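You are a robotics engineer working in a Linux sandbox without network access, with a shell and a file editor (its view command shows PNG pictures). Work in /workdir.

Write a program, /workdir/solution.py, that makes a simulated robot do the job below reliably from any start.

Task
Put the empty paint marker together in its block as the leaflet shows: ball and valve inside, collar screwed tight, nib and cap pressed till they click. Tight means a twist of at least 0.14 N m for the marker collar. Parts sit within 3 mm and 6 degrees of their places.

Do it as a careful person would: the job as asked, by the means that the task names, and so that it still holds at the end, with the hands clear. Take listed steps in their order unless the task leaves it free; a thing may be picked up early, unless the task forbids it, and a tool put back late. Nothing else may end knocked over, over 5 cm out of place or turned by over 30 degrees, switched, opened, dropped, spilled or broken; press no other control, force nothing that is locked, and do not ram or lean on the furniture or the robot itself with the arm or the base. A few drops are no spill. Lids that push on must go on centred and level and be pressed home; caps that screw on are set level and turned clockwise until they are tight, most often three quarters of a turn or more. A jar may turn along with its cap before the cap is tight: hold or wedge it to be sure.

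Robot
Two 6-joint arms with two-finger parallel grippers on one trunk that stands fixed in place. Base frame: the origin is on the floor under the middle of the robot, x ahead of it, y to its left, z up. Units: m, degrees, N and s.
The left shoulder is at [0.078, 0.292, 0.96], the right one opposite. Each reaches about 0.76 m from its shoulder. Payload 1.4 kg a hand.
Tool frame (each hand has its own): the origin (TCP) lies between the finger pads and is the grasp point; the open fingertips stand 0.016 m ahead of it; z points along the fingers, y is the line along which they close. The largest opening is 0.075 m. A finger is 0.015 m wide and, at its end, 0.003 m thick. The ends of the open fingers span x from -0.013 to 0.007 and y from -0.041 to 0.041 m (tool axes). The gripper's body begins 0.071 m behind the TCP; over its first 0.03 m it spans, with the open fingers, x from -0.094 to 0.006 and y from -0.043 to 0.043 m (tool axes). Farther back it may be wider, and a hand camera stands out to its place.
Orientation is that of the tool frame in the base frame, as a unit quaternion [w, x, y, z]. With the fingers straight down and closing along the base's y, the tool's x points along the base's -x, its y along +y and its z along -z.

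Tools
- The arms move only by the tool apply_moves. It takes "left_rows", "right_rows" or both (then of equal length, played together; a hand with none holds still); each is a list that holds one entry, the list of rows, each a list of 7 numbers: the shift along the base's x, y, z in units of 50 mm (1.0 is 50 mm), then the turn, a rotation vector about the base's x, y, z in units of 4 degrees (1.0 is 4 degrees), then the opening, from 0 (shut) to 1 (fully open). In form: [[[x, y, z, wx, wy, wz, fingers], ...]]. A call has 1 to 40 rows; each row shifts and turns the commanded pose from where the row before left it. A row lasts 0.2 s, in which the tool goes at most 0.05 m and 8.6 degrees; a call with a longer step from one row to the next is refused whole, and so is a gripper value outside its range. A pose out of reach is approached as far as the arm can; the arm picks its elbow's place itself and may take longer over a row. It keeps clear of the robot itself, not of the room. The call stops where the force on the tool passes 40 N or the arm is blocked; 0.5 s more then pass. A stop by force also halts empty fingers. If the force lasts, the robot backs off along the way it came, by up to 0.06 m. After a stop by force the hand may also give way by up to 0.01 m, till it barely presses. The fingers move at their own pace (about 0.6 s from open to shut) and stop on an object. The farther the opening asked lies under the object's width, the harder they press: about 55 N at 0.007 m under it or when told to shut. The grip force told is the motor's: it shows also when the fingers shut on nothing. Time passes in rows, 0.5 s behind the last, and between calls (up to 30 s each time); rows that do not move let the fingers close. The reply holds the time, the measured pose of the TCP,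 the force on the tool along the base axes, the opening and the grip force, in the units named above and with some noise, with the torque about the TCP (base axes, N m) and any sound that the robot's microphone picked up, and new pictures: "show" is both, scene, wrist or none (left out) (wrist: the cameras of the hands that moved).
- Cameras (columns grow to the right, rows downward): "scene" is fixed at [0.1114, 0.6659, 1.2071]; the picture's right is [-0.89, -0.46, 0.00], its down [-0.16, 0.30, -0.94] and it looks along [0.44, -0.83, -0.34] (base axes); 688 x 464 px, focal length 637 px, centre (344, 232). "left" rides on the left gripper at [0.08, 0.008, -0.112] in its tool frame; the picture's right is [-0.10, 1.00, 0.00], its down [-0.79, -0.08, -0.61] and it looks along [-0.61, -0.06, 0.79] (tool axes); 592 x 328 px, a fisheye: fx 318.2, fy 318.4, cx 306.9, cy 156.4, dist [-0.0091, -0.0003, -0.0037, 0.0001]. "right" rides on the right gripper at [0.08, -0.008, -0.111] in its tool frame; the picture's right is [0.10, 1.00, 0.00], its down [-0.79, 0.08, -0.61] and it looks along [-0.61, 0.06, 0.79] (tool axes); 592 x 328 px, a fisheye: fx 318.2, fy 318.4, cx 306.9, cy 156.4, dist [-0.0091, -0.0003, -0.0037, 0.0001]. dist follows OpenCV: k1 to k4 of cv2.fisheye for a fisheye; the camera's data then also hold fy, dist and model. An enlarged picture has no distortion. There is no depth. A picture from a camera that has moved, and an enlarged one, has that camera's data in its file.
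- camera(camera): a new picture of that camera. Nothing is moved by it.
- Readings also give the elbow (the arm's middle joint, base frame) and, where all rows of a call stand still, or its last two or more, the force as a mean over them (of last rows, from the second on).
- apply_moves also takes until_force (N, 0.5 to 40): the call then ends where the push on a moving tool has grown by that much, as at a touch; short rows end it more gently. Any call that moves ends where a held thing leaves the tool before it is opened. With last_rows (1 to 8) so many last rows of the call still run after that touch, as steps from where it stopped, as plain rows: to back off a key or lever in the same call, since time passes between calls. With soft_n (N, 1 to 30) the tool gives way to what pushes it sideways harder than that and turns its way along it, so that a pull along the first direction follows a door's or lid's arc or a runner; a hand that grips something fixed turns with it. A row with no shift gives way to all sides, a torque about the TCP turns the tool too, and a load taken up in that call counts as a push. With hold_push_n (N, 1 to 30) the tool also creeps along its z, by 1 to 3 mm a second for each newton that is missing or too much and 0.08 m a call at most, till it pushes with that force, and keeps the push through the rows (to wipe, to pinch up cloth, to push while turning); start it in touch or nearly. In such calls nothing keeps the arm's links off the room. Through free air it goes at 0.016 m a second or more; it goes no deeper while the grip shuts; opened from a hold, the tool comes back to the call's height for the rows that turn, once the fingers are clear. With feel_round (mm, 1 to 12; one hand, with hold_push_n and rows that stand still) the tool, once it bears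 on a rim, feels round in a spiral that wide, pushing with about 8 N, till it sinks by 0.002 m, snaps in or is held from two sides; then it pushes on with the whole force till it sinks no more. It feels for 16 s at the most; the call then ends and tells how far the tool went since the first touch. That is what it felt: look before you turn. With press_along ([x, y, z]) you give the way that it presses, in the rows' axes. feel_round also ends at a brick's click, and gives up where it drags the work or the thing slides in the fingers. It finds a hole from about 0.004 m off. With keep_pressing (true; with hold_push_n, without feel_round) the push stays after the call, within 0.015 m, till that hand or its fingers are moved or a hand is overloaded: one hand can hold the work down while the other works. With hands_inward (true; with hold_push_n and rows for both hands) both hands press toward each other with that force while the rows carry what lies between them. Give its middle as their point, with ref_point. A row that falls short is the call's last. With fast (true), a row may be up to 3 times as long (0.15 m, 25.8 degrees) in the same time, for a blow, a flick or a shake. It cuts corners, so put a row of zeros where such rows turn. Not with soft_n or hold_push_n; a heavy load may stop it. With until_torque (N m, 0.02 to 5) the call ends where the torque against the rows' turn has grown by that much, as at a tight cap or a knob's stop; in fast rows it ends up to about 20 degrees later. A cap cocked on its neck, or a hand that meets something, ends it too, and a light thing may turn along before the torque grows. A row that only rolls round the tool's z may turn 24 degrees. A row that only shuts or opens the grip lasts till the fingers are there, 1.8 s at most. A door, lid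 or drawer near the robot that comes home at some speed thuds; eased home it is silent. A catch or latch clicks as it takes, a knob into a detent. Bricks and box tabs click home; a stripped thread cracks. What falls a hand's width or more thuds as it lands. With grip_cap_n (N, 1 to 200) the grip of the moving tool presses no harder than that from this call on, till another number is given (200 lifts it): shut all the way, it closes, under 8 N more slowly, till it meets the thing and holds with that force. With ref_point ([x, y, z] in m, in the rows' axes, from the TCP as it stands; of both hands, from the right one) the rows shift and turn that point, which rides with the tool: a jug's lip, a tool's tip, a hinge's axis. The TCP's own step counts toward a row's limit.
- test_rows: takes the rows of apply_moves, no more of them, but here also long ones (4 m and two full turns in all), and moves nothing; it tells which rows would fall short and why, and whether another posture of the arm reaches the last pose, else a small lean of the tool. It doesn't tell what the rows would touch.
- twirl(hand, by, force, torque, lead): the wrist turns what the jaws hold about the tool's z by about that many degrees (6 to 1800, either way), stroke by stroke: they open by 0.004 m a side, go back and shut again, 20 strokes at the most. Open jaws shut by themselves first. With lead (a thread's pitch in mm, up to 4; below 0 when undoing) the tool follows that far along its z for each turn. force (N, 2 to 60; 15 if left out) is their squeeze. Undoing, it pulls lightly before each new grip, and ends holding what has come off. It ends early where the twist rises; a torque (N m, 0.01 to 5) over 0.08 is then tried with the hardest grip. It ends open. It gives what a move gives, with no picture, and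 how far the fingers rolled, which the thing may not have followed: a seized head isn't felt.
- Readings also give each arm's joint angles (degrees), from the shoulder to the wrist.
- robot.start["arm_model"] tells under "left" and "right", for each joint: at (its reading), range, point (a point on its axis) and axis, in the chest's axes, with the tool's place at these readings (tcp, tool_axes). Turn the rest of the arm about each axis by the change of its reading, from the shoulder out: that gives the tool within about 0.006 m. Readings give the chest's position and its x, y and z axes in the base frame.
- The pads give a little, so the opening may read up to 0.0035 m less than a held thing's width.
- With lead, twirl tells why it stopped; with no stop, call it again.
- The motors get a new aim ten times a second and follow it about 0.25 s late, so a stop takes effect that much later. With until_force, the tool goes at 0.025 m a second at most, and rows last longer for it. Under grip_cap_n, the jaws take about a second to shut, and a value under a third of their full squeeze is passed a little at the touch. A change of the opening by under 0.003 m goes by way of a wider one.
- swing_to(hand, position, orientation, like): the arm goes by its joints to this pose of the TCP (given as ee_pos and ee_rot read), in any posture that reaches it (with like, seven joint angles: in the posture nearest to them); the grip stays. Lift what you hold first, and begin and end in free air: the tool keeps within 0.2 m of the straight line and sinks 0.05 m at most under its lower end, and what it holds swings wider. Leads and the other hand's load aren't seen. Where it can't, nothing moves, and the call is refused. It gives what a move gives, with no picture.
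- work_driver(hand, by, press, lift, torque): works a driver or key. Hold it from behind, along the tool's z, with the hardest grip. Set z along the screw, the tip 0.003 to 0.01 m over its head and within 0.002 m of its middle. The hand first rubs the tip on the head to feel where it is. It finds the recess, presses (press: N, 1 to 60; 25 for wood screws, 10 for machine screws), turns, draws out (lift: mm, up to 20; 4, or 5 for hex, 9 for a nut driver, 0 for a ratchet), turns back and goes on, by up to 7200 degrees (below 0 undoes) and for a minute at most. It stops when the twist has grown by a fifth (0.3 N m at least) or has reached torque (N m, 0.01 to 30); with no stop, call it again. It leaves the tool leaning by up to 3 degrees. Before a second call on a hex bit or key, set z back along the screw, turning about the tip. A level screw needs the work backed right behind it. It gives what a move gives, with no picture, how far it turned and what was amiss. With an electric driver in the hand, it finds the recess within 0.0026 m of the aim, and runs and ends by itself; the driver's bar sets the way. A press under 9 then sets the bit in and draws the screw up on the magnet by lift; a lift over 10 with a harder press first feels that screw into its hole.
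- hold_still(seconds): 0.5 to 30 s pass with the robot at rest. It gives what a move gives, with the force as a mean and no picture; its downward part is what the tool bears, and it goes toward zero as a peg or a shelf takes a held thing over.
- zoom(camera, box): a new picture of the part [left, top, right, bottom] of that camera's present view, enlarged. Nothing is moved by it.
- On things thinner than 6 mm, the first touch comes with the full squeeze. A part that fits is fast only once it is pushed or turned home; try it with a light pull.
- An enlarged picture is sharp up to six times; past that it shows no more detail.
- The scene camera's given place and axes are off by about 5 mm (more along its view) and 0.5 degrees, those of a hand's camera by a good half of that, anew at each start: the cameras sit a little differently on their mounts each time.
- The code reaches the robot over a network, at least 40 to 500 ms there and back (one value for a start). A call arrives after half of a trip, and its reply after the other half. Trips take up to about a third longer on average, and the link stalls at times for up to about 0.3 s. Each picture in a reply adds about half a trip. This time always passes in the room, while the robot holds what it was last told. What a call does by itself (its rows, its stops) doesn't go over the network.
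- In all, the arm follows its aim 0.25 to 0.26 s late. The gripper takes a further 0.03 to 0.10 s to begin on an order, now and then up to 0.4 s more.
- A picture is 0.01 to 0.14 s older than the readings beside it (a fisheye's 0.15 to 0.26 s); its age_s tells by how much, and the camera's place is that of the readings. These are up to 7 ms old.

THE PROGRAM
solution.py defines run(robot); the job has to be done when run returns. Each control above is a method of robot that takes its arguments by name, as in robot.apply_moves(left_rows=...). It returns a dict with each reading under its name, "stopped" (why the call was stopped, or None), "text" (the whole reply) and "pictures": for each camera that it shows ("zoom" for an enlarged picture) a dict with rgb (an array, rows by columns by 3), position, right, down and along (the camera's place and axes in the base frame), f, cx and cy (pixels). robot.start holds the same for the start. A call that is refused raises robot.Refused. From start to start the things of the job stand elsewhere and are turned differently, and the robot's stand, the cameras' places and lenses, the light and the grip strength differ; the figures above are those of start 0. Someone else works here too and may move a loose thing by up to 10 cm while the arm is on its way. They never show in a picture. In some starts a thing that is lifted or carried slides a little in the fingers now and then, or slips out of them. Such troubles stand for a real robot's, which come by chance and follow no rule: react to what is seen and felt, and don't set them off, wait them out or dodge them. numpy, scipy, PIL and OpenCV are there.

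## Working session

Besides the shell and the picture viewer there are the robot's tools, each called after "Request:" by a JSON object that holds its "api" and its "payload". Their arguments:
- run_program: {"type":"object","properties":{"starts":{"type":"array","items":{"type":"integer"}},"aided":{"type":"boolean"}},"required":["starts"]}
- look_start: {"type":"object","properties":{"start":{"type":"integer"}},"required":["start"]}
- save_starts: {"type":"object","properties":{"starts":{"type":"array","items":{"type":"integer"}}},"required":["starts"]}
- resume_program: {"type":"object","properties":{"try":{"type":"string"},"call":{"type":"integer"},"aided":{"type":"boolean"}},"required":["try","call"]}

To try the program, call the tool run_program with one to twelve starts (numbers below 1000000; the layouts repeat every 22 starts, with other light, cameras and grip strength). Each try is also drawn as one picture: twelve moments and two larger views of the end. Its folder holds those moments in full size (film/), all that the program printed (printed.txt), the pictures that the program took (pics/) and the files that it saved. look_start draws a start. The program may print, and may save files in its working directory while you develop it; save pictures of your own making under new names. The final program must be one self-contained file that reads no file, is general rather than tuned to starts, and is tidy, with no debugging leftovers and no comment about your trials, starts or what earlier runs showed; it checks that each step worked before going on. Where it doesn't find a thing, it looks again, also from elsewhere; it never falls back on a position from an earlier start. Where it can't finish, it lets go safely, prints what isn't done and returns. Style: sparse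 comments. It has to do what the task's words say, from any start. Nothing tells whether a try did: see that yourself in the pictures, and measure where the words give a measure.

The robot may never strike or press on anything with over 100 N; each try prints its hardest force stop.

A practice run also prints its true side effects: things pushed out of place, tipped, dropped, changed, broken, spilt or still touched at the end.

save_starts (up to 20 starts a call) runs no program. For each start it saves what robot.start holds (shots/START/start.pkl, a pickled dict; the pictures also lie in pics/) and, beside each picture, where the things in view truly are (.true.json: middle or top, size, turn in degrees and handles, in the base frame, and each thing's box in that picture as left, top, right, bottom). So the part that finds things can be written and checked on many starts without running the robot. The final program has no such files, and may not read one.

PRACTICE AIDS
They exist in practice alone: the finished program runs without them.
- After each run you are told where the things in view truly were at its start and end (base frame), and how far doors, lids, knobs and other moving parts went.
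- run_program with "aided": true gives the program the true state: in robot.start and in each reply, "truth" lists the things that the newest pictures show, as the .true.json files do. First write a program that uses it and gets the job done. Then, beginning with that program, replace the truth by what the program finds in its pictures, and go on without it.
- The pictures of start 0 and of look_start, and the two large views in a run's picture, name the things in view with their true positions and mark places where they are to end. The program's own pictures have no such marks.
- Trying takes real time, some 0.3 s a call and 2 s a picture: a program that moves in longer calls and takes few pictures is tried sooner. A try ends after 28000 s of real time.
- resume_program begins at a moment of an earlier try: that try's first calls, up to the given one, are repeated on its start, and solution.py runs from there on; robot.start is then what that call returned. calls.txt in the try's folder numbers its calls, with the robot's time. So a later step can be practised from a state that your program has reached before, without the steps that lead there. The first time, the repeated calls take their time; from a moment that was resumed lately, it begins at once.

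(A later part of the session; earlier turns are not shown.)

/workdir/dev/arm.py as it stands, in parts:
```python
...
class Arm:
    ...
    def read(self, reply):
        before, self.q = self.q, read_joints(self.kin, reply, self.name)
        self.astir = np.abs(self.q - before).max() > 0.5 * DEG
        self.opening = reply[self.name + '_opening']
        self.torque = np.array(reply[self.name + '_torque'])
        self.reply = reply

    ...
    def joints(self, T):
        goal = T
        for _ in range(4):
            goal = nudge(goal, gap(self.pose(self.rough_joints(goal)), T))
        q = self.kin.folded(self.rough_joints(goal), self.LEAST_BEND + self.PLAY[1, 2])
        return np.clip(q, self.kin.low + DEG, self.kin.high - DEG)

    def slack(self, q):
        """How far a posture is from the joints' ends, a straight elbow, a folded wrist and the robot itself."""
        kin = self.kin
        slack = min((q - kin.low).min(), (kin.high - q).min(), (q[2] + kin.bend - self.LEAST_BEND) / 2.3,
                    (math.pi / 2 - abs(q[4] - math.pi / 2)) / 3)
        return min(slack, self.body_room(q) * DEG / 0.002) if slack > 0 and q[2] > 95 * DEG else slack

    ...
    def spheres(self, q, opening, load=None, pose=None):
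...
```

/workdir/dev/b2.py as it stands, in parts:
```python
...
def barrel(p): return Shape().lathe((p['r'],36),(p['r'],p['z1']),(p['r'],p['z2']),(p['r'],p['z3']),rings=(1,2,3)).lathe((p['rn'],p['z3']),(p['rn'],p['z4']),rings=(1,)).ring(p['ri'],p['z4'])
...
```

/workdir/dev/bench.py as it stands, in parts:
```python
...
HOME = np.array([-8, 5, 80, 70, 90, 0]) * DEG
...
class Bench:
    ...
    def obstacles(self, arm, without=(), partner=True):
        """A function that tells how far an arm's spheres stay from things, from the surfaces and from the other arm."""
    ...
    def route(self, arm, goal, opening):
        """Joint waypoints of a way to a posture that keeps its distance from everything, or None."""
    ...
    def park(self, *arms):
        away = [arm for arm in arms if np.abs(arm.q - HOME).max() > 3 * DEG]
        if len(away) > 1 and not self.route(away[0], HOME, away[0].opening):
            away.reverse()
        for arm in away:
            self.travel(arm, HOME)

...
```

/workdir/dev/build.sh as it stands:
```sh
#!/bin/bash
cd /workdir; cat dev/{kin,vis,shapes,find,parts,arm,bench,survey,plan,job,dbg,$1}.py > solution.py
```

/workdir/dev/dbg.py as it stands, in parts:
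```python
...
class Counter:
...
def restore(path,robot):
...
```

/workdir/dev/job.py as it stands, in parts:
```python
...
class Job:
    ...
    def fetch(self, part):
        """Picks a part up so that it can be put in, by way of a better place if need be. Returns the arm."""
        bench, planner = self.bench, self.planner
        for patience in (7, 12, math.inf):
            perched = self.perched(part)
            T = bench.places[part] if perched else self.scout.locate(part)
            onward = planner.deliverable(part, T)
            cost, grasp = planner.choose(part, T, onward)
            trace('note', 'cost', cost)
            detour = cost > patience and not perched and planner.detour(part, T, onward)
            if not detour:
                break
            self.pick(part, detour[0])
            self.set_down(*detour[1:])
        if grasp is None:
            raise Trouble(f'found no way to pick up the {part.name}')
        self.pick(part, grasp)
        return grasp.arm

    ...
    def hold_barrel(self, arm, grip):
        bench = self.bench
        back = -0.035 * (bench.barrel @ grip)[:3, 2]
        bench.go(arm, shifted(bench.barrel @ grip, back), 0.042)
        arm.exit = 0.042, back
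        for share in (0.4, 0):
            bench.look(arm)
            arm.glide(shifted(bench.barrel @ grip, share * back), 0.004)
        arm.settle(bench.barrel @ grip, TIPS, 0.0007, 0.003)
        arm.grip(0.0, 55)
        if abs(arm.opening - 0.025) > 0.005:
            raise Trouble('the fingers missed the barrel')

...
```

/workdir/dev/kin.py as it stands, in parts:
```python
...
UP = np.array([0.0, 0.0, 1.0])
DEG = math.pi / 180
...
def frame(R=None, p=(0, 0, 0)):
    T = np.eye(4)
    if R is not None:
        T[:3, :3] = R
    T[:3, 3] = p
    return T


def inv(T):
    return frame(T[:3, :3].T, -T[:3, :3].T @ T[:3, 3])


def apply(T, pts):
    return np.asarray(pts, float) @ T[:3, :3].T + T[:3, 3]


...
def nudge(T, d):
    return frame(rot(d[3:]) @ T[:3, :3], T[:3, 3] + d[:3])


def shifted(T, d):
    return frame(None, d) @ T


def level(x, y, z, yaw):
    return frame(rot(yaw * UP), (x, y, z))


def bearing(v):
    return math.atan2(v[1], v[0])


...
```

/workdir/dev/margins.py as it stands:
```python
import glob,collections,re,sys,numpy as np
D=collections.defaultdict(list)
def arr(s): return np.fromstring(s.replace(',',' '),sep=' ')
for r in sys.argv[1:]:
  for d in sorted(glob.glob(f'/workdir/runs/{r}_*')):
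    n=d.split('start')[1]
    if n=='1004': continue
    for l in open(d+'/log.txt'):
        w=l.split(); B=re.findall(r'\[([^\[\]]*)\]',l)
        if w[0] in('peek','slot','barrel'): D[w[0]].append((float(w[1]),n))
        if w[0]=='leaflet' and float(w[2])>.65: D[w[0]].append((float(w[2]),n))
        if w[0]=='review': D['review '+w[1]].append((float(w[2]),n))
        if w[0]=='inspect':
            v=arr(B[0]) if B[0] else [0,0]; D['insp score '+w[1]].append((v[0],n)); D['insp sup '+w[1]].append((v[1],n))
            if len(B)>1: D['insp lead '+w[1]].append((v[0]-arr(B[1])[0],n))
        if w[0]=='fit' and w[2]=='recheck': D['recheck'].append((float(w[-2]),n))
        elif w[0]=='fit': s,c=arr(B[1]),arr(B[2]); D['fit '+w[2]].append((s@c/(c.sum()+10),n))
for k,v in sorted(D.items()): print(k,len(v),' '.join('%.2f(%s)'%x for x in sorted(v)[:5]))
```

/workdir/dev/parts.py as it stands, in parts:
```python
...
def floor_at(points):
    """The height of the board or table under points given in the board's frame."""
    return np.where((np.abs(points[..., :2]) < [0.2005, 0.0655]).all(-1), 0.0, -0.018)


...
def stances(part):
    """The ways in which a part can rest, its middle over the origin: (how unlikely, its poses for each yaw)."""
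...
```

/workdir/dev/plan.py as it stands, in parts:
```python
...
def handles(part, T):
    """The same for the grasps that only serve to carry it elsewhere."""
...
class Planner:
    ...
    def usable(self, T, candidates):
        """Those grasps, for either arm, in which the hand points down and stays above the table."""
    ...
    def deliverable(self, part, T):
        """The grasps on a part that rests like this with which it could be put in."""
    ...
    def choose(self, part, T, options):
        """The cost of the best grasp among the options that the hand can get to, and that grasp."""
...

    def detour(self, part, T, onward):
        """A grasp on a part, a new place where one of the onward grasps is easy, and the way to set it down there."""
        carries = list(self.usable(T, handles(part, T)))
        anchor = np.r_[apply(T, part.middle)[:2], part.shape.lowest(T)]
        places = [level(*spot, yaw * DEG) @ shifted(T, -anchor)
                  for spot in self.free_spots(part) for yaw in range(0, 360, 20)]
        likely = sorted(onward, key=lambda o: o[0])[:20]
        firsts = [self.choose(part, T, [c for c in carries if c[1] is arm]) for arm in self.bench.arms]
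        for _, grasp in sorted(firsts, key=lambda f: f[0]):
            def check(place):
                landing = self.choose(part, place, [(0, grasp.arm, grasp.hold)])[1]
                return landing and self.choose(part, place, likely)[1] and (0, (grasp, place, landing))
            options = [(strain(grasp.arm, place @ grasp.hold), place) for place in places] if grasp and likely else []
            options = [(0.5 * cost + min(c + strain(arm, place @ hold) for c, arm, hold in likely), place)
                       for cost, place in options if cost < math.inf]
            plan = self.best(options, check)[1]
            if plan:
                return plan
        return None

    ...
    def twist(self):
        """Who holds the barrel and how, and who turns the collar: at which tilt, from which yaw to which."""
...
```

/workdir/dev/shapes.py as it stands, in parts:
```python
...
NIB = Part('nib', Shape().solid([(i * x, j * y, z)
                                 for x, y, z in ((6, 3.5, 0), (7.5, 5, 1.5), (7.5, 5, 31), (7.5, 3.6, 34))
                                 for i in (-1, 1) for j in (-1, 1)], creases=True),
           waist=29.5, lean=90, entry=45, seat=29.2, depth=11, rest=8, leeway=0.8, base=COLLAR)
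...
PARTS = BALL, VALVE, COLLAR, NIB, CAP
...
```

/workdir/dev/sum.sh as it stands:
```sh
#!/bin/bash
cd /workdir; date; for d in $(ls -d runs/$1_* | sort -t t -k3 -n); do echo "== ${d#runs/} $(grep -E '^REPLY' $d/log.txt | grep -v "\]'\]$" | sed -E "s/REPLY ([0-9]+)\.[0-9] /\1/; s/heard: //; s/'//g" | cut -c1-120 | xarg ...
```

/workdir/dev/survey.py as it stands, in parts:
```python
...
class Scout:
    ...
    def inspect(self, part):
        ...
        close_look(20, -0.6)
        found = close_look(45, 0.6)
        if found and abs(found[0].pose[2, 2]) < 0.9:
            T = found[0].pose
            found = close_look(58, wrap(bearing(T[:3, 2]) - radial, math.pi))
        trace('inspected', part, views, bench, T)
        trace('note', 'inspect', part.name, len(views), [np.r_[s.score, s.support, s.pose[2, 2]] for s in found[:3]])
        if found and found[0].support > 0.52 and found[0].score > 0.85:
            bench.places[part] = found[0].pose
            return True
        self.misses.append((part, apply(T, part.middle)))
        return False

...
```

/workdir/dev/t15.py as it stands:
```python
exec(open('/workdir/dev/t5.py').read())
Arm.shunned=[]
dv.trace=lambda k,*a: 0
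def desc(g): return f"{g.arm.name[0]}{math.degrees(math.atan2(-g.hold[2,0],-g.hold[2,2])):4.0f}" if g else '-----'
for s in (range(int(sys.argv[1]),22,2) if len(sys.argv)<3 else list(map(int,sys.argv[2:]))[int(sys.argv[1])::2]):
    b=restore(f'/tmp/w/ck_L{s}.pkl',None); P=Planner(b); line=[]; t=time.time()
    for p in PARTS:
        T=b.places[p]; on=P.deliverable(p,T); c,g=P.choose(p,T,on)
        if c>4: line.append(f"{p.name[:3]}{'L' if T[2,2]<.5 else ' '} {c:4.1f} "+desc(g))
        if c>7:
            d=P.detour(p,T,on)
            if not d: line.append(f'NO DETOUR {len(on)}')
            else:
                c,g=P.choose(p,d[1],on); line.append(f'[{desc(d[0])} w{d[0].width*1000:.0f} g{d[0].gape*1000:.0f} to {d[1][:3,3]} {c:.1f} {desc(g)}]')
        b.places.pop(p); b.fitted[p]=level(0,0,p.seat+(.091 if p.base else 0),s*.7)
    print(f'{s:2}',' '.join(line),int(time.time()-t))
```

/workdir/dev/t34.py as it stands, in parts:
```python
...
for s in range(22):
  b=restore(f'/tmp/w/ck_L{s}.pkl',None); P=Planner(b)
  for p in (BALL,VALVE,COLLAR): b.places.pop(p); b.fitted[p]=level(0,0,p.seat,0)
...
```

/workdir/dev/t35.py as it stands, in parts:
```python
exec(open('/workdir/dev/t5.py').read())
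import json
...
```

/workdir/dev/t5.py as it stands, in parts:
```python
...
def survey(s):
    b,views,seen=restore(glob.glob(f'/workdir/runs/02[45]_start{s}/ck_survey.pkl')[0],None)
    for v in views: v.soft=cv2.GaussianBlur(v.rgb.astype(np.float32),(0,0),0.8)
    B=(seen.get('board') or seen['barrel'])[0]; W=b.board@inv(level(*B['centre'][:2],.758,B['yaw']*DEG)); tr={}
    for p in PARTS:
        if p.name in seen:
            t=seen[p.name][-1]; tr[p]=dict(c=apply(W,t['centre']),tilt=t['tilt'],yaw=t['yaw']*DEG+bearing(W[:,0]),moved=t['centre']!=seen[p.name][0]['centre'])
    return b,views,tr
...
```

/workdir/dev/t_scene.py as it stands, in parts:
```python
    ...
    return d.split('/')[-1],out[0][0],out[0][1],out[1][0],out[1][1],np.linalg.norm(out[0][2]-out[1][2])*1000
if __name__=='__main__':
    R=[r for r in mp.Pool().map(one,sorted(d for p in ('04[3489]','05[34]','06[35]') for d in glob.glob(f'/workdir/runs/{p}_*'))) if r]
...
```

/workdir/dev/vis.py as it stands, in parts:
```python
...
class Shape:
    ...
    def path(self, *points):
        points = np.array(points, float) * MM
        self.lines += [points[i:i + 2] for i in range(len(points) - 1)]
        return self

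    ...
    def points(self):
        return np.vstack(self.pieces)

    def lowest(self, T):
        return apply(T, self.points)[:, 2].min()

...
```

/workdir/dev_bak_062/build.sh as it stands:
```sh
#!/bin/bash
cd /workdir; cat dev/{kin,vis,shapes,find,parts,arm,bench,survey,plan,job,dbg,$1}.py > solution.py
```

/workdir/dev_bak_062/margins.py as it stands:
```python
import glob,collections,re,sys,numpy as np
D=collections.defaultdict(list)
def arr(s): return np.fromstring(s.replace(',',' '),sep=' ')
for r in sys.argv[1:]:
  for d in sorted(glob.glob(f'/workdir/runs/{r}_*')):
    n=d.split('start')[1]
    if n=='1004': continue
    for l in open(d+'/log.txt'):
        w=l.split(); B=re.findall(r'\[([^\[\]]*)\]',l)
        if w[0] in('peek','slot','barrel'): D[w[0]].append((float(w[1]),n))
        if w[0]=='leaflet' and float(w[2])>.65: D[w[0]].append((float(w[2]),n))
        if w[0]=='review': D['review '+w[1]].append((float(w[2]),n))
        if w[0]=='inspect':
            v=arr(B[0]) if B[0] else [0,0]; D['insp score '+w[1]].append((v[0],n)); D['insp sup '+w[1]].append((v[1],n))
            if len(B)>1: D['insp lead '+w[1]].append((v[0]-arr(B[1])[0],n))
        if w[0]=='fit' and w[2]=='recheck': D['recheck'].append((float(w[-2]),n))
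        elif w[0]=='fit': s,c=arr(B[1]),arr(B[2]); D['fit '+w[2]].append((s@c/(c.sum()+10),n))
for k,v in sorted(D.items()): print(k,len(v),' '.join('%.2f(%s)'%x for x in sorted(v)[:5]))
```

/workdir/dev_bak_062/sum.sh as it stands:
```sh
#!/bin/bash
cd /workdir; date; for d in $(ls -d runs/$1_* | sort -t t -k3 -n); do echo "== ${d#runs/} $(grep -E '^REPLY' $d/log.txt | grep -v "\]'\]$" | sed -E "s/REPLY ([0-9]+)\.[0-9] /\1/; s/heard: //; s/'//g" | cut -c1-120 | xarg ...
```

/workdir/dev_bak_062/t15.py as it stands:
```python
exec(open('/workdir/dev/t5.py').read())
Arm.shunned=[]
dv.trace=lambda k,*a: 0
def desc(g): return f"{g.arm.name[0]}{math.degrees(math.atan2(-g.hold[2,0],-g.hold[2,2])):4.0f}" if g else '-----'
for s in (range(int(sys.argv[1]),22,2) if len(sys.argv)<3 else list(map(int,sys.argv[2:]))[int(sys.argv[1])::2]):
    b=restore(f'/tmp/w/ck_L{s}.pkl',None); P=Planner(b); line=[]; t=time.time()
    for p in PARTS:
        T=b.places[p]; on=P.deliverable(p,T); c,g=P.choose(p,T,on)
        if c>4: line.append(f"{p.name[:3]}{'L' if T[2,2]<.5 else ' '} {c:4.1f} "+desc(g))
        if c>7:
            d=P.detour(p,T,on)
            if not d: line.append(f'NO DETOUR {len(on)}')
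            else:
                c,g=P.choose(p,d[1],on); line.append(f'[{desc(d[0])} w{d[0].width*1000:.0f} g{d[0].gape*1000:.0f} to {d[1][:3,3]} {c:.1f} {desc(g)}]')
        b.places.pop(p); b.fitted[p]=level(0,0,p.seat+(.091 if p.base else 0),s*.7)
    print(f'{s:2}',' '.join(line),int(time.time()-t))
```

```bash
cd /workdir && cat > dev/t36.py <<'E'
exec(open('/workdir/dev/t5.py').read())
dv.trace=lambda k,*a: 0
half=int(sys.argv[1]); N=int(sys.argv[2]); only=set(map(int,sys.argv[3:])); res=collections.Counter()
def case(n):
    rng=np.random.default_rng(n); s=n%22; part=PARTS[1+(n//22)%4]
    b=restore(f'/tmp/w/ck_L{s}.pkl',None); P=Planner(b)
    for p in PARTS[:PARTS.index(part)]: b.places.pop(p); b.fitted[p]=level(0,0,p.seat+(.091 if p.base else 0),n*.7)
    room=b.obstacles(b.arms[0],[part],False); at=apply(b.places[part],part.middle)
    while True:
        r,a=.11*math.sqrt(rng.random()),rng.random()*7; spot=apply(inv(b.board),at+[r*math.cos(a),r*math.sin(a),0]); spot[2]=floor_at(spot)
        st=stances(part); poses=st[1+rng.integers(2)*(part is NIB)][1]
        T=shifted(level(0,0,0,rng.random()*7)@poses[0],apply(b.board,spot)); pts=apply(T,part.shape.points)
        if np.ptp(floor_at(apply(inv(b.board),pts)))==0 and room(np.c_[np.vstack([pts,apply(T,np.linspace([0,0,0],2*part.middle,6))]),np.zeros(len(pts)+6)])[0]>.003 and spot[1]<.07: break
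    piv=frame(None,part.middle); T=nudge(T@piv,np.r_[0,0,rng.normal()*.0006,rng.normal(size=2)*.025,0])@inv(piv)
    b.places[part]=T
    return b,P,part,T,spot
if __name__=='__main__' or 1:
  for n in sorted(only or range(N))[half::2]:
    b,P,part,T,spot=case(n)
    on=P.deliverable(part,T); c,g=P.choose(part,T,on); d=c>7 and P.detour(part,T,on)
    k='detour' if d else 'direct' if g else 'NONE'; res[part.name,k]+=1
    if k=='NONE':
        car=list(P.usable(T,handles(part,T))); f=[P.choose(part,T,[c for c in car if c[1] is a])[1] is not None for a in b.arms]
        print(n,n%22,part.name,(spot*1000).round(),'world',apply(T,part.middle).round(3),'yaw',round(bearing((inv(b.board)@T)[:3,2])/DEG),'float %.1f'%((part.shape.lowest(T)-apply(b.board,spot)[2])*1000),len(on),f,flush=True)
  print(sorted(res.items()))
E
time (python dev/t36.py 0 352 > /tmp/a0 & python dev/t36.py 1 352 > /tmp/a1; wait); cat /tmp/a0 /tmp/a1
```

```text
6 6 valve [ 20. -80. -18.] world [0.4  0.   0.76] yaw -165 float -1.0 220 [False, False]
60 16 nib [-66.  33.   0.] world [0.54 0.06 0.77] yaw 127 float -1.2 40 [False, False]
132 0 nib [ 33. -29.   0.] world [ 0.54 -0.01  0.77] yaw 84 float 0.3 77 [True, True]
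158 4 cap [-53.  41.   0.] world [0.6  0.13 0.76] yaw -31 float -1.4 569 [False, False]
176 0 valve [-181.   41.    0.] world [0.61 0.2  0.77] yaw 32 float 0.2 650 [True, False]
184 8 valve [-14.  46.   0.] world [0.46 0.13 0.76] yaw -51 float 0.9 866 [True, False]
188 12 valve [-90. -48.   0.] world [0.45 0.02 0.77] yaw 21 float 1.1 866 [True, True]
212 14 collar [174.  -4.   0.] world [ 0.63 -0.05  0.77] yaw 84 float -0.7 512 [False, True]
220 0 nib [ 60. -25.   0.] world [ 0.54 -0.04  0.76] yaw -34 float -0.5 88 [False, True]
284 20 valve [137. -10.   0.] world [ 0.59 -0.03  0.77] yaw 55 float 0.8 748 [True, True]
310 2 nib [-139.  -12.    0.] world [0.55 0.13 0.75] yaw 4 float -0.4 80 [True, False]
[(('cap', 'NONE'), 1), (('cap', 'detour'), 10), (('cap', 'direct'), 33), (('collar', 'NONE'), 1), (('collar', 'detour'), 15), (('collar', 'direct'), 28), (('nib', 'NONE'), 4), (('nib', 'detour'), 24), (('nib', 'direct'), 16), (('valve', 'NONE'), 5), (('valve', 'detour'), 11), (('valve', 'direct'), 28)]
135 3 nib [ 33. -28.   0.] world [0.46 0.02 0.76] yaw 50 float -0.9 35 [False, True]
151 19 nib [ -67. -101.  -18.] world [0.4  0.1  0.74] yaw 104 float 0.2 19 [True, True]
163 9 cap [ 207. -139.  -18.] world [ 0.18 -0.13  0.75] yaw -77 float 0.4 516 [False, False]
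183 7 valve [-43.  17.   0.] world [ 0.59 -0.01  0.77] yaw 75 float 1.0 602 [True, True]
237 17 nib [87. 26.  0.] world [ 0.54 -0.05  0.76] yaw 27 float 1.4 37 [True, True]
241 21 nib [  98. -165.  -18.] world [ 0.4  -0.11  0.74] yaw 74 float -1.4 0 [True, True]
309 1 nib [40. 44.  0.] world [ 0.55 -0.    0.77] yaw 173 float -0.8 88 [False, True]
339 9 cap [ 204. -110.  -18.] world [ 0.2  -0.15  0.75] yaw -127 float -0.4 556 [False, False]
[(('cap', 'NONE'), 2), (('cap', 'detour'), 10), (('cap', 'direct'), 32), (('collar', 'detour'), 16), (('collar', 'direct'), 28), (('nib', 'NONE'), 5), (('nib', 'detour'), 21), (('nib', 'direct'), 18), (('valve', 'NONE'), 1), (('valve', 'detour'), 13), (('valve', 'direct'), 30)]
real	6m26.050s
user	11m48.768s
sys	0m0.358s
```

```bash
cd /workdir && rm -rf dev_bak_068 && mkdir dev_bak_068 && cp dev/{kin,vis,shapes,find,parts,arm,bench,survey,plan,job,main,dbg}.py dev_bak_068/ && cat dev/ed.py && python - <<'E'
import sys; sys.path.insert(0,'/workdir/dev')
def sub(f,a,b):
    p=f'/workdir/dev/{f}.py'; s=open(p).read(); assert s.count(a)==1,(f,a,s.count(a)); open(p,'w').write(s.replace(a,b))
sub('plan','''    def detour(self, part, T, onward):
        """A grasp on a part, a new place where one of the onward grasps is easy, and the way to set it down there."""
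        carries = list(self.usable(T, handles(part, T)))
        anchor = np.r_[apply(T, part.middle)[:2], part.shape.lowest(T)]
''','''    def detour(self, part, T):
        """A grasp on a part, a new place from which it is easy to put in, and the way to set it down there."""
        anchor = np.r_[apply(T, part.middle)[:2], part.shape.lowest(T)]
        grounded = shifted(T, (self.bench.table - anchor[2] - 0.0004) * UP)
        carries = list(self.usable(grounded, handles(part, T)))
''')
sub('plan',"likely = sorted(onward, key=lambda o: o[0])[:20]","likely = sorted(self.deliverable(part, grounded), key=lambda o: o[0])[:20]")
sub('job','''            onward = planner.deliverable(part, T)
            cost, grasp = planner.choose(part, T, onward)
''','''            cost, grasp = planner.choose(part, T, planner.deliverable(part, T))
''')
sub('job','planner.detour(part, T, onward)','planner.detour(part, T)')
sub('t36','P.detour(part,T,on)','P.detour(part,T)')
E
C="6 60 132 158 176 184 188 212 220 284 310 135 151 163 183 237 241 309 339"; (python dev/t36.py 0 0 $C > /tmp/a0 & python dev/t36.py 1 0 $C > /tmp/a1; wait); cat /tmp/a0 /tmp/a1
```

```text
def sub(p,*pairs):
    s=open(p).read()
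    for a,b in pairs:
        assert s.count(a)==1,(p,a,s.count(a))
        s=s.replace(a,b)
    open(p,'w').write(s)
def between(p,a,b,new):
    s=open(p).read(); assert s.count(a)==1,(a,s.count(a)); i=s.index(a); j=s.index(b,i+1) if b else len(s)
    open(p,'w').write(s[:i]+new+s[j:])
6 6 valve [ 20. -80. -18.] world [0.4  0.   0.76] yaw -165 float -1.0 220 [False, False]
163 9 cap [ 207. -139.  -18.] world [ 0.18 -0.13  0.75] yaw -77 float 0.4 516 [False, False]
183 7 valve [-43.  17.   0.] world [ 0.59 -0.01  0.77] yaw 75 float 1.0 602 [True, True]
339 9 cap [ 204. -110.  -18.] world [ 0.2  -0.15  0.75] yaw -127 float -0.4 556 [False, False]
[(('cap', 'NONE'), 2), (('nib', 'detour'), 5), (('valve', 'NONE'), 2), (('valve', 'detour'), 1)]
60 16 nib [-66.  33.   0.] world [0.54 0.06 0.77] yaw 127 float -1.2 40 [False, False]
158 4 cap [-53.  41.   0.] world [0.6  0.13 0.76] yaw -31 float -1.4 569 [False, False]
[(('cap', 'NONE'), 1), (('collar', 'detour'), 1), (('nib', 'NONE'), 1), (('nib', 'detour'), 3), (('valve', 'detour'), 3)]
```

```bash
cd /workdir && cat > dev/t37.py <<'E'
exec(open('/workdir/dev/t5.py').read())
dv.trace=lambda k,*a: 0
for ck in ('2scr2','2scr3'):
  J=restore(f'/workdir/runs/067_start1011/ck_{ck}.pkl',None); b=J.bench
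  for a in b.arms: a.q=HOME.copy()
  holder,grip,turner,tilt,first,last=J.planner.twist()
  T=shifted(b.barrel@grip,-.035*(b.barrel@grip)[:3,2]); q=holder.joints(T)
  t=time.time(); r=b.route(holder,q,.042)
  print(holder.name,q/DEG,T[:3,2],'slack',holder.slack(q)/DEG,'room',b.obstacles(holder)(holder.spheres(q,.042))*1000,r and np.round(np.array(r)/DEG),round(time.time()-t,1))
  print(holder.kin.low/DEG,holder.kin.high/DEG)
E
python dev/t37.py; sed -i 's/P.detour(p,T,on)/P.detour(p,T)/' dev/t15.py; (python dev/t15.py 0 > /tmp/a0 & python dev/t15.py 1 > /tmp/a1; wait); cat /tmp/a0 /tmp/a1
```

```text
right [ 66.54  59.38  70.58  45.35 144.45 -90.55] [ 0.75 -0.3  -0.59] slack 11.851599664550037 room [15.45 41.51 40.  ] [[ 69.  53.  60.  66. 144. -86.]
 [ 67.  59.  71.  45. 144. -91.]] 0.3
[-148.  -88.    2.  -88.    2. -118.] [173. 118. 175.  88. 178. 118.]
right [21.67 74.15 45.67 69.75 27.8  82.22] [-0.39  0.79 -0.47] slack 7.439637486488472 room [17.46 32.46 40.  ] [[22. 74. 46. 70. 28. 82.]] 0.1
[-148.  -88.    2.  -88.    2. -118.] [173. 118. 175.  88. 178. 118.]
 0  4
 2 colL  inf ----- [r 140 w27 g43 to [0.4  0.21 0.74] 2.0 l  65] 5
 4 colL  4.9 l -50 3
 6  7
 8 val   8.4 l  10 NO DETOUR 4128 colL  inf ----- [r-130 w47 g63 to [0.26 0.28 0.75] 3.6 l  85] 25
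10  8
12 colL  6.4 r  85 nibL  7.5 l  90 [r -83 w16 g32 to [ 0.33 -0.23  0.77] 5.2 r  80] 8
14  6
16  4
18 bal   4.0 l -15 13
20 capL  4.9 l -55 5
 1  6
 3 nibL  inf ----- [l -22 w34 g50 to [ 0.34 -0.01  0.75] 3.3 r  65] cap   4.0 l  60 19
 5 colL  inf ----- [r -99 w23 g39 to [0.33 0.04 0.76] 2.6 l  70] nibL  4.3 r  60 capL  4.6 l -45 8
 7  3
 9 valL  8.8 r -65 [r -92 w19 g35 to [0.29 0.02 0.74] 2.1 l  70] capL  inf ----- [r-118 w28 g44 to [ 0.29 -0.2   0.77] 1.5 r  55] 12
11  4
13 colL  inf ----- [l -99 w23 g39 to [ 0.33 -0.06  0.75] 3.1 r  85] 9
15 colL  4.1 r -45 4
17 nib   inf ----- [r  44 w15 g31 to [0.41 0.16 0.74] 1.2 l  30] 12
19  6
21 colL  inf ----- [r 138 w27 g43 to [0.28 0.24 0.75] 1.8 l  60] 8
```

```bash
cd /workdir && python - <<'E'
import sys; sys.path.insert(0,'/workdir/dev')
from ed import sub
sub('/workdir/dev/job.py',('''        back = -0.035 * (bench.barrel @ grip)[:3, 2]
''','''        back = -0.035 * (bench.barrel @ grip)[:3, 2]
        bench.park(arm.mate)
'''))
sub('/workdir/dev/t36.py',('range(N))[half','range(352,352+N))[half'))
E
time (python dev/t36.py 0 352 > /tmp/a0 & python dev/t36.py 1 352 > /tmp/a1; wait); cat /tmp/a0 /tmp/a1
```

```text
658 20 collar [220.  38. -18.] world [ 0.68 -0.06  0.75] yaw 85 float -0.7 276 [False, False]
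674 14 nib [ 108. -136.  -18.] world [ 0.49 -0.1   0.74] yaw 111 float -1.6 0 [False, False]
678 18 nib [ 160. -166.  -18.] world [ 0.44 -0.16  0.75] yaw -52 float -1.7 0 [False, False]
[(('cap', 'detour'), 7), (('cap', 'direct'), 37), (('collar', 'NONE'), 1), (('collar', 'detour'), 19), (('collar', 'direct'), 24), (('nib', 'NONE'), 2), (('nib', 'detour'), 23), (('nib', 'direct'), 19), (('valve', 'detour'), 16), (('valve', 'direct'), 28)]
411 15 nib [ -86. -196.  -18.] world [0.36 0.03 0.73] yaw 42 float -1.7 0 [False, False]
415 19 nib [32. 41.  0.] world [ 0.55 -0.    0.76] yaw -48 float -0.8 104 [False, False]
587 15 nib [-66. -35.   0.] world [0.53 0.01 0.75] yaw -136 float -1.7 113 [False, False]
691 9 cap [ 229. -186.  -18.] world [ 0.13 -0.11  0.75] yaw 105 float 0.8 550 [False, False]
[(('cap', 'NONE'), 1), (('cap', 'detour'), 7), (('cap', 'direct'), 36), (('collar', 'detour'), 20), (('collar', 'direct'), 24), (('nib', 'NONE'), 3), (('nib', 'detour'), 28), (('nib', 'direct'), 13), (('valve', 'detour'), 13), (('valve', 'direct'), 31)]
real	5m17.275s
user	9m38.992s
sys	0m0.330s
```

```bash
cd /workdir && python - <<'E'
import sys; sys.path.insert(0,'/workdir/dev')
from ed import sub
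sub('/workdir/dev/survey.py',('''            bench.places[part] = found[0].pose
''','''            points = apply(inv(bench.board) @ found[0].pose, part.shape.points)
            sunk = np.clip((floor_at(points) - points[:, 2]).max() - 0.0003, 0, 0.0015)
            bench.places[part] = shifted(found[0].pose, sunk * UP)
'''))
E
dev/build.sh e15
```

```text
(no output)
```

Request:
{"api": "run_program", "payload": {"starts": [320,321,322,323,324,325,326,327,328,329,333,335]}}

```text
start 320: the program ran to its end; ended at 1065 s after 575 calls; force stops 0; side effects: none; picture: runs/070_start320/film.png
truly, at the start (base frame, m): mixing ball middle [0.503, 0.025, 0.763], turned -13.0 degrees; marker valve middle [0.443, 0.045, 0.757], turned 122.0 degrees; marker collar middle [0.348, 0.009, 0.753], turned 58.0 degrees; felt nib middle [0.325, -0.01, 0.745], turned 110.0 degrees; jumbo marker cap middle [0.414, -0.142, 0.782], turned -153.0 degrees; empty marker barrel middle [0.424, -0.085, 0.81], turned -135.0 degrees; marker filling board middle [0.424, -0.085, 0.767], turned -135.0 degrees; paint marker leaflet middle [0.628, -0.257, 0.873], turned -133.0 degrees
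truly, at the end (base frame, m): marker valve middle [0.424, -0.085, 0.857], turned 107.0 degrees; marker collar middle [0.424, -0.085, 0.871], turned -132.0 degrees; felt nib middle [0.424, -0.085, 0.895], turned -133.0 degrees; jumbo marker cap middle [0.424, -0.085, 0.893], turned -164.0 degrees; paint marker leaflet middle [0.628, -0.257, 0.873], turned -133.0 degrees; empty marker barrel middle [0.424, -0.085, 0.81], turned -136.0 degrees; marker filling board middle [0.424, -0.085, 0.767], turned -135.0 degrees

start 321: the program ran to its end; ended at 1088 s after 641 calls; force stops 0; side effects: none; picture: runs/070_start321/film.png
truly, at the start (base frame, m): mixing ball middle [0.404, 0.17, 0.763], turned 9.0 degrees; marker valve middle [0.511, -0.023, 0.775], turned -43.0 degrees; marker collar middle [0.529, 0.148, 0.753], turned 140.0 degrees; felt nib middle [0.304, 0.037, 0.757], turned -117.0 degrees; jumbo marker cap middle [0.56, 0.011, 0.782], turned -158.0 degrees; empty marker barrel middle [0.438, 0.071, 0.81], turned -45.0 degrees; paint marker leaflet middle [0.58, 0.296, 0.873], turned -51.0 degrees; marker filling board middle [0.438, 0.071, 0.767], turned -45.0 degrees
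truly, at the end (base frame, m): mixing ball middle [0.442, 0.074, 0.766], turned 28.0 degrees; marker valve middle [0.439, 0.071, 0.857], turned -48.0 degrees; marker collar middle [0.439, 0.071, 0.871], turned 158.0 degrees; felt nib middle [0.439, 0.071, 0.895], turned -22.0 degrees; jumbo marker cap middle [0.439, 0.071, 0.893], turned -130.0 degrees; paint marker leaflet middle [0.58, 0.296, 0.873], turned -51.0 degrees; empty marker barrel middle [0.439, 0.071, 0.81], turned -43.0 degrees; marker filling board middle [0.439, 0.071, 0.767], turned -45.0 degrees

start 322: the program ran to its end; ended at 1110 s after 612 calls; force stops 0; side effects: none; picture: runs/070_start322/film.png
truly, at the start (base frame, m): marker valve middle [0.457, 0.097, 0.775], turned -41.0 degrees; marker collar middle [0.604, -0.093, 0.78], turned -16.0 degrees; felt nib middle [0.461, -0.044, 0.757], turned -79.0 degrees; jumbo marker cap middle [0.494, 0.199, 0.764], turned -18.0 degrees; empty marker barrel middle [0.509, 0.071, 0.81], turned -45.0 degrees; marker filling board middle [0.509, 0.071, 0.767], turned -45.0 degrees
truly, at the end (base frame, m): marker valve middle [0.513, 0.076, 0.857], turned -44.0 degrees; marker collar middle [0.512, 0.075, 0.871], turned 11.0 degrees; felt nib middle [0.512, 0.075, 0.895], turned 11.0 degrees; jumbo marker cap middle [0.512, 0.075, 0.893], turned -34.0 degrees; empty marker barrel middle [0.512, 0.075, 0.81], turned -46.0 degrees; marker filling board middle [0.512, 0.074, 0.767], turned -45.0 degrees; paint marker leaflet middle [0.752, 0.236, 0.873], turned -41.0 degrees

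start 323: the program ran to its end; ended at 1469 s after 974 calls; force stops 0; side effects: none; picture: runs/070_start323/film.png
truly, at the start (base frame, m): marker valve middle [0.579, 0.135, 0.775], turned -46.0 degrees; marker collar middle [0.459, -0.088, 0.753], turned 89.0 degrees; felt nib middle [0.465, 0.001, 0.757], turned -19.0 degrees; jumbo marker cap middle [0.524, -0.301, 0.753], turned -173.0 degrees; empty marker barrel middle [0.56, -0.06, 0.81], turned -90.0 degrees; marker filling board middle [0.56, -0.06, 0.767], turned -90.0 degrees
truly, at the end (base frame, m): marker valve middle [0.557, -0.056, 0.857], turned -46.0 degrees; marker collar middle [0.557, -0.056, 0.871], turned -117.0 degrees; felt nib middle [0.557, -0.056, 0.895], turned 63.0 degrees; jumbo marker cap middle [0.557, -0.056, 0.893], turned -43.0 degrees; empty marker barrel middle [0.557, -0.056, 0.81], turned -75.0 degrees
the right hand does not get to its place
the collar was not found

start 324: the program ran to its end; ended at 970 s after 633 calls; force stops 0; side effects: none; picture: runs/070_start324/film.png
truly, at the start (base frame, m): mixing ball middle [0.525, 0.108, 0.763], turned -113.0 degrees; marker valve middle [0.475, 0.222, 0.748], turned -167.0 degrees; marker collar middle [0.456, -0.051, 0.78], turned -29.0 degrees; felt nib middle [0.482, 0.044, 0.775], turned -90.0 degrees; jumbo marker cap middle [0.506, -0.236, 0.754], turned -11.0 degrees
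truly, at the end (base frame, m): marker valve middle [0.508, -0.008, 0.857], turned 106.0 degrees; marker collar middle [0.508, -0.008, 0.871], turned -32.0 degrees; felt nib middle [0.508, -0.008, 0.895], turned -32.0 degrees; jumbo marker cap middle [0.508, -0.008, 0.893], turned 134.0 degrees; empty marker barrel middle [0.508, -0.008, 0.81], turned -90.0 degrees

start 325: the program ran to its end; ended at 988 s after 679 calls; force stops 0; side effects: none; picture: runs/070_start325/film.png
truly, at the start (base frame, m): mixing ball middle [0.463, -0.151, 0.763], turned -123.0 degrees; marker valve middle [0.466, 0.036, 0.775], turned 27.0 degrees; marker collar middle [0.458, -0.094, 0.78], turned -164.0 degrees; felt nib middle [0.5, -0.002, 0.775], turned 168.0 degrees; jumbo marker cap middle [0.54, -0.128, 0.782], turned -92.0 degrees; empty marker barrel middle [0.51, 0.04, 0.81], turned -90.0 degrees; marker filling board middle [0.51, 0.04, 0.767], turned -90.0 degrees
truly, at the end (base frame, m): mixing ball middle [0.506, 0.035, 0.766], turned 154.0 degrees; marker valve middle [0.509, 0.039, 0.857], turned 4.0 degrees; marker collar middle [0.509, 0.039, 0.871], turned -147.0 degrees; felt nib middle [0.509, 0.039, 0.895], turned 33.0 degrees; jumbo marker cap middle [0.509, 0.039, 0.893], turned -72.0 degrees; empty marker barrel middle [0.509, 0.039, 0.81], turned -88.0 degrees

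start 326: the program ran to its end; ended at 1067 s after 611 calls; force stops 0; side effects: none; picture: runs/070_start326/film.png
truly, at the start (base frame, m): mixing ball middle [0.481, 0.088, 0.763], turned -103.0 degrees; marker valve middle [0.53, -0.023, 0.775], turned 133.0 degrees; marker collar middle [0.458, 0.164, 0.762], turned -120.0 degrees; felt nib middle [0.442, -0.078, 0.757], turned -100.0 degrees; jumbo marker cap middle [0.452, -0.012, 0.782], turned -15.0 degrees; empty marker barrel middle [0.438, 0.071, 0.81], turned -45.0 degrees; marker filling board middle [0.438, 0.071, 0.767], turned -45.0 degrees; paint marker leaflet middle [0.616, 0.28, 0.873], turned -41.0 degrees
truly, at the end (base frame, m): marker valve middle [0.439, 0.071, 0.857], turned 155.0 degrees; marker collar middle [0.439, 0.071, 0.871], turned -132.0 degrees; felt nib middle [0.439, 0.071, 0.895], turned -132.0 degrees; jumbo marker cap middle [0.439, 0.071, 0.893], turned 19.0 degrees; paint marker leaflet middle [0.616, 0.28, 0.873], turned -41.0 degrees; empty marker barrel middle [0.439, 0.071, 0.81], turned -44.0 degrees; marker filling board middle [0.439, 0.071, 0.767], turned -45.0 degrees

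start 327: the program ran to its end; ended at 1104 s after 601 calls; force stops 0; side effects: none; picture: runs/070_start327/film.png
truly, at the start (base frame, m): mixing ball middle [0.565, 0.225, 0.763], turned 59.0 degrees; marker valve middle [0.434, 0.211, 0.757], turned 126.0 degrees; marker collar middle [0.564, 0.018, 0.78], turned 152.0 degrees; felt nib middle [0.513, 0.096, 0.775], turned -123.0 degrees; jumbo marker cap middle [0.487, 0.211, 0.782], turned 154.0 degrees; empty marker barrel middle [0.51, 0.04, 0.81], turned -90.0 degrees; marker filling board middle [0.51, 0.04, 0.767], turned -90.0 degrees
truly, at the end (base frame, m): marker valve middle [0.51, 0.04, 0.857], turned 107.0 degrees; marker collar middle [0.51, 0.04, 0.871], turned 104.0 degrees; jumbo marker cap middle [0.51, 0.04, 0.893], turned 139.0 degrees; empty marker barrel middle [0.51, 0.04, 0.81], turned -93.0 degrees

start 328: the program ran to its end; ended at 1109 s after 712 calls; force stops 0; side effects: none; picture: runs/070_start328/film.png
truly, at the start (base frame, m): mixing ball middle [0.459, 0.171, 0.763], turned 44.0 degrees; marker valve middle [0.513, -0.043, 0.757], turned 60.0 degrees; marker collar middle [0.595, -0.105, 0.78], turned 40.0 degrees; felt nib middle [0.363, 0.049, 0.757], turned -135.0 degrees; jumbo marker cap middle [0.526, 0.214, 0.754], turned -50.0 degrees; empty marker barrel middle [0.509, 0.071, 0.81], turned -45.0 degrees; marker filling board middle [0.509, 0.071, 0.767], turned -45.0 degrees; paint marker leaflet middle [0.617, 0.31, 0.873], turned -49.0 degrees
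truly, at the end (base frame, m): marker valve middle [0.508, 0.07, 0.857], turned -73.0 degrees; marker collar middle [0.508, 0.07, 0.871], turned 69.0 degrees; felt nib middle [0.508, 0.07, 0.895], turned -111.0 degrees; jumbo marker cap middle [0.508, 0.07, 0.893], turned -154.0 degrees; paint marker leaflet middle [0.617, 0.31, 0.873], turned -49.0 degrees; empty marker barrel middle [0.508, 0.07, 0.81], turned -45.0 degrees; marker filling board middle [0.509, 0.07, 0.767], turned -45.0 degrees

start 329: the program ran to its end; ended at 1057 s after 678 calls; force stops 0; side effects: none; picture: runs/070_start329/film.png
truly, at the start (base frame, m): mixing ball middle [0.419, 0.172, 0.763], turned 164.0 degrees; marker valve middle [0.513, -0.071, 0.775], turned -15.0 degrees; marker collar middle [0.628, 0.017, 0.753], turned 135.0 degrees; felt nib middle [0.436, -0.091, 0.757], turned 59.0 degrees; jumbo marker cap middle [0.422, -0.057, 0.753], turned 139.0 degrees; empty marker barrel middle [0.438, 0.071, 0.81], turned -45.0 degrees; marker filling board middle [0.438, 0.071, 0.767], turned -45.0 degrees; paint marker leaflet middle [0.634, 0.17, 0.873], turned -41.0 degrees
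truly, at the end (base frame, m): marker valve middle [0.437, 0.069, 0.857], turned -2.0 degrees; marker collar middle [0.437, 0.069, 0.871], turned 89.0 degrees; felt nib middle [0.437, 0.069, 0.895], turned 89.0 degrees; jumbo marker cap middle [0.437, 0.069, 0.893], turned -160.0 degrees; empty marker barrel middle [0.437, 0.069, 0.81], turned -46.0 degrees; paint marker leaflet middle [0.634, 0.171, 0.873], turned -41.0 degrees; marker filling board middle [0.437, 0.07, 0.767], turned -46.0 degrees

start 333: the program ran to its end; ended at 1059 s after 605 calls; force stops 0; side effects: none; picture: runs/070_start333/film.png
truly, at the start (base frame, m): mixing ball middle [0.547, 0.012, 0.763], turned 156.0 degrees; marker valve middle [0.413, 0.103, 0.775], turned -155.0 degrees; marker collar middle [0.52, -0.049, 0.78], turned -79.0 degrees; felt nib middle [0.427, -0.023, 0.747], turned -179.0 degrees; jumbo marker cap middle [0.472, 0.115, 0.782], turned -59.0 degrees; empty marker barrel middle [0.438, 0.071, 0.81], turned -45.0 degrees; marker filling board middle [0.438, 0.071, 0.767], turned -45.0 degrees; paint marker leaflet middle [0.605, 0.197, 0.873], turned -42.0 degrees
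truly, at the end (base frame, m): marker valve middle [0.439, 0.071, 0.857], turned -135.0 degrees; marker collar middle [0.438, 0.071, 0.871], turned -64.0 degrees; felt nib middle [0.438, 0.071, 0.895], turned -65.0 degrees; jumbo marker cap middle [0.438, 0.071, 0.893], turned -31.0 degrees; paint marker leaflet middle [0.605, 0.197, 0.873], turned -42.0 degrees; empty marker barrel middle [0.438, 0.071, 0.81], turned -44.0 degrees; marker filling board middle [0.438, 0.071, 0.767], turned -45.0 degrees

start 335: the program ran to its end; ended at 1289 s after 724 calls; force stops 0; side effects: none; picture: runs/070_start335/film.png
truly, at the start (base frame, m): mixing ball middle [0.366, -0.187, 0.763], turned -40.0 degrees; marker valve middle [0.34, -0.057, 0.757], turned -34.0 degrees; marker collar middle [0.496, -0.177, 0.753], turned 29.0 degrees; felt nib middle [0.407, 0.024, 0.745], turned -135.0 degrees; jumbo marker cap middle [0.623, -0.032, 0.753], turned -138.0 degrees; empty marker barrel middle [0.424, -0.085, 0.81], turned -135.0 degrees; marker filling board middle [0.424, -0.085, 0.767], turned -135.0 degrees; paint marker leaflet middle [0.664, -0.201, 0.873], turned -130.0 degrees
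truly, at the end (base frame, m): mixing ball middle [0.421, -0.089, 0.766], turned -39.0 degrees; marker valve middle [0.424, -0.084, 0.857], turned -16.0 degrees; marker collar middle [0.424, -0.084, 0.871], turned 103.0 degrees; felt nib middle [0.424, -0.084, 0.895], turned 102.0 degrees; jumbo marker cap middle [0.424, -0.084, 0.893], turned 12.0 degrees; empty marker barrel middle [0.424, -0.084, 0.81], turned -136.0 degrees; paint marker leaflet middle [0.664, -0.201, 0.873], turned -130.0 degrees; marker filling board middle [0.424, -0.085, 0.767], turned -135.0 degrees
```

```bash
cd /workdir && dev/sum.sh 070; python dev/margins.py 070 2>&1 | tail -30
```

```text
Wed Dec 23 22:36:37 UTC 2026
== 070_start320 208[thud] 906[snap] 1052[snap] DONE True
== 070_start321 202[thud] 932[snap] 1076[snap] DONE True
== 070_start322 221[thud] 937[snap] 1095[snap] DONE True
== 070_start323 184[thud] 1303[snap] 1457[snap] DONE True
  1 TROUBLE the right hand does not get to its place [attempt, g, install, put_in, enter, aim, centre, settle]
  1 TROUBLE the collar was not found [attempt, g, install, put_in, fetch, locate]
== 070_start324 191[thud] 799[snap] 958[snap] DONE True
== 070_start325 161[thud] 841[snap] 977[snap] DONE True
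== 070_start326 218[thud] 887[snap] 1055[snap] DONE True
== 070_start327 212[thud] 930[snap] 1090[snap] DONE True
== 070_start328 197[thud] 890[snap] 1097[snap] DONE True
== 070_start329 191[thud] 903[snap] 1046[snap] DONE True
== 070_start333 205[thud] 904[snap] 1047[snap] DONE True
== 070_start335 209[thud] 1036[snap] 1277[snap] DONE True
barrel 15 0.76(327) 0.77(321) 0.78(323) 0.78(324) 0.78(325)
fit ball 24 0.46(327) 0.55(326) 0.56(327) 0.59(326) 0.59(323)
fit cap 67 0.42(323) 0.68(325) 0.71(323) 0.71(324) 0.73(320)
fit collar 196 0.26(323) 0.26(323) 0.57(327) 0.59(322) 0.63(323)
fit nib 65 0.60(323) 0.61(323) 0.63(322) 0.65(323) 0.65(322)
fit valve 38 0.62(326) 0.62(323) 0.63(326) 0.63(323) 0.64(324)
insp lead cap 14 0.16(335) 0.16(328) 0.18(335) 0.21(328) 0.21(329)
insp lead collar 11 0.08(323) 0.08(323) 0.26(323) 0.47(320) 0.59(325)
insp lead nib 4 0.10(333) 0.15(320) 0.16(333) 0.18(335)
insp lead valve 2 0.51(324) 0.58(328)
insp score ball 12 1.29(326) 1.41(320) 1.43(324) 1.49(328) 1.49(333)
insp score cap 14 1.73(325) 1.74(322) 1.75(323) 1.75(326) 1.75(335)
insp score collar 19 0.55(323) 0.55(323) 0.82(323) 0.85(323) 1.03(323)
insp score nib 14 1.59(328) 1.71(325) 1.71(327) 1.71(335) 1.72(324)
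insp score valve 13 0.00(328) 1.40(335) 1.50(324) 1.58(320) 1.58(328)
insp sup ball 12 0.62(320) 0.66(326) 0.67(328) 0.68(324) 0.69(321)
insp sup cap 14 0.76(323) 0.77(325) 0.78(328) 0.78(335) 0.80(326)
insp sup collar 19 0.38(323) 0.38(323) 0.51(323) 0.58(323) 0.71(323)
insp sup nib 14 0.65(328) 0.75(333) 0.76(325) 0.81(320) 0.81(335)
insp sup valve 13 0.00(328) 0.77(324) 0.77(326) 0.80(323) 0.81(329)
leaflet 12 0.75(321) 0.77(328) 0.78(333) 0.78(322) 0.79(326)
peek 12 0.83(320) 0.85(329) 0.85(323) 0.85(326) 0.85(322)
recheck 136 0.60(325) 0.63(329) 0.64(329) 0.65(335) 0.68(324)
review cap 68 0.65(329) 0.65(329) 0.66(329) 0.71(329) 0.73(329)
review collar 24 0.45(323) 0.74(328) 0.78(322) 0.78(323) 0.79(327)
review nib 50 0.75(320) 0.76(320) 0.76(320) 0.79(325) 0.79(325)
review valve 10 0.76(321) 0.77(324) 0.77(322) 0.80(326) 0.81(327)
slot 12 0.91(323) 0.92(325) 0.93(329) 0.93(322) 0.94(324)
```

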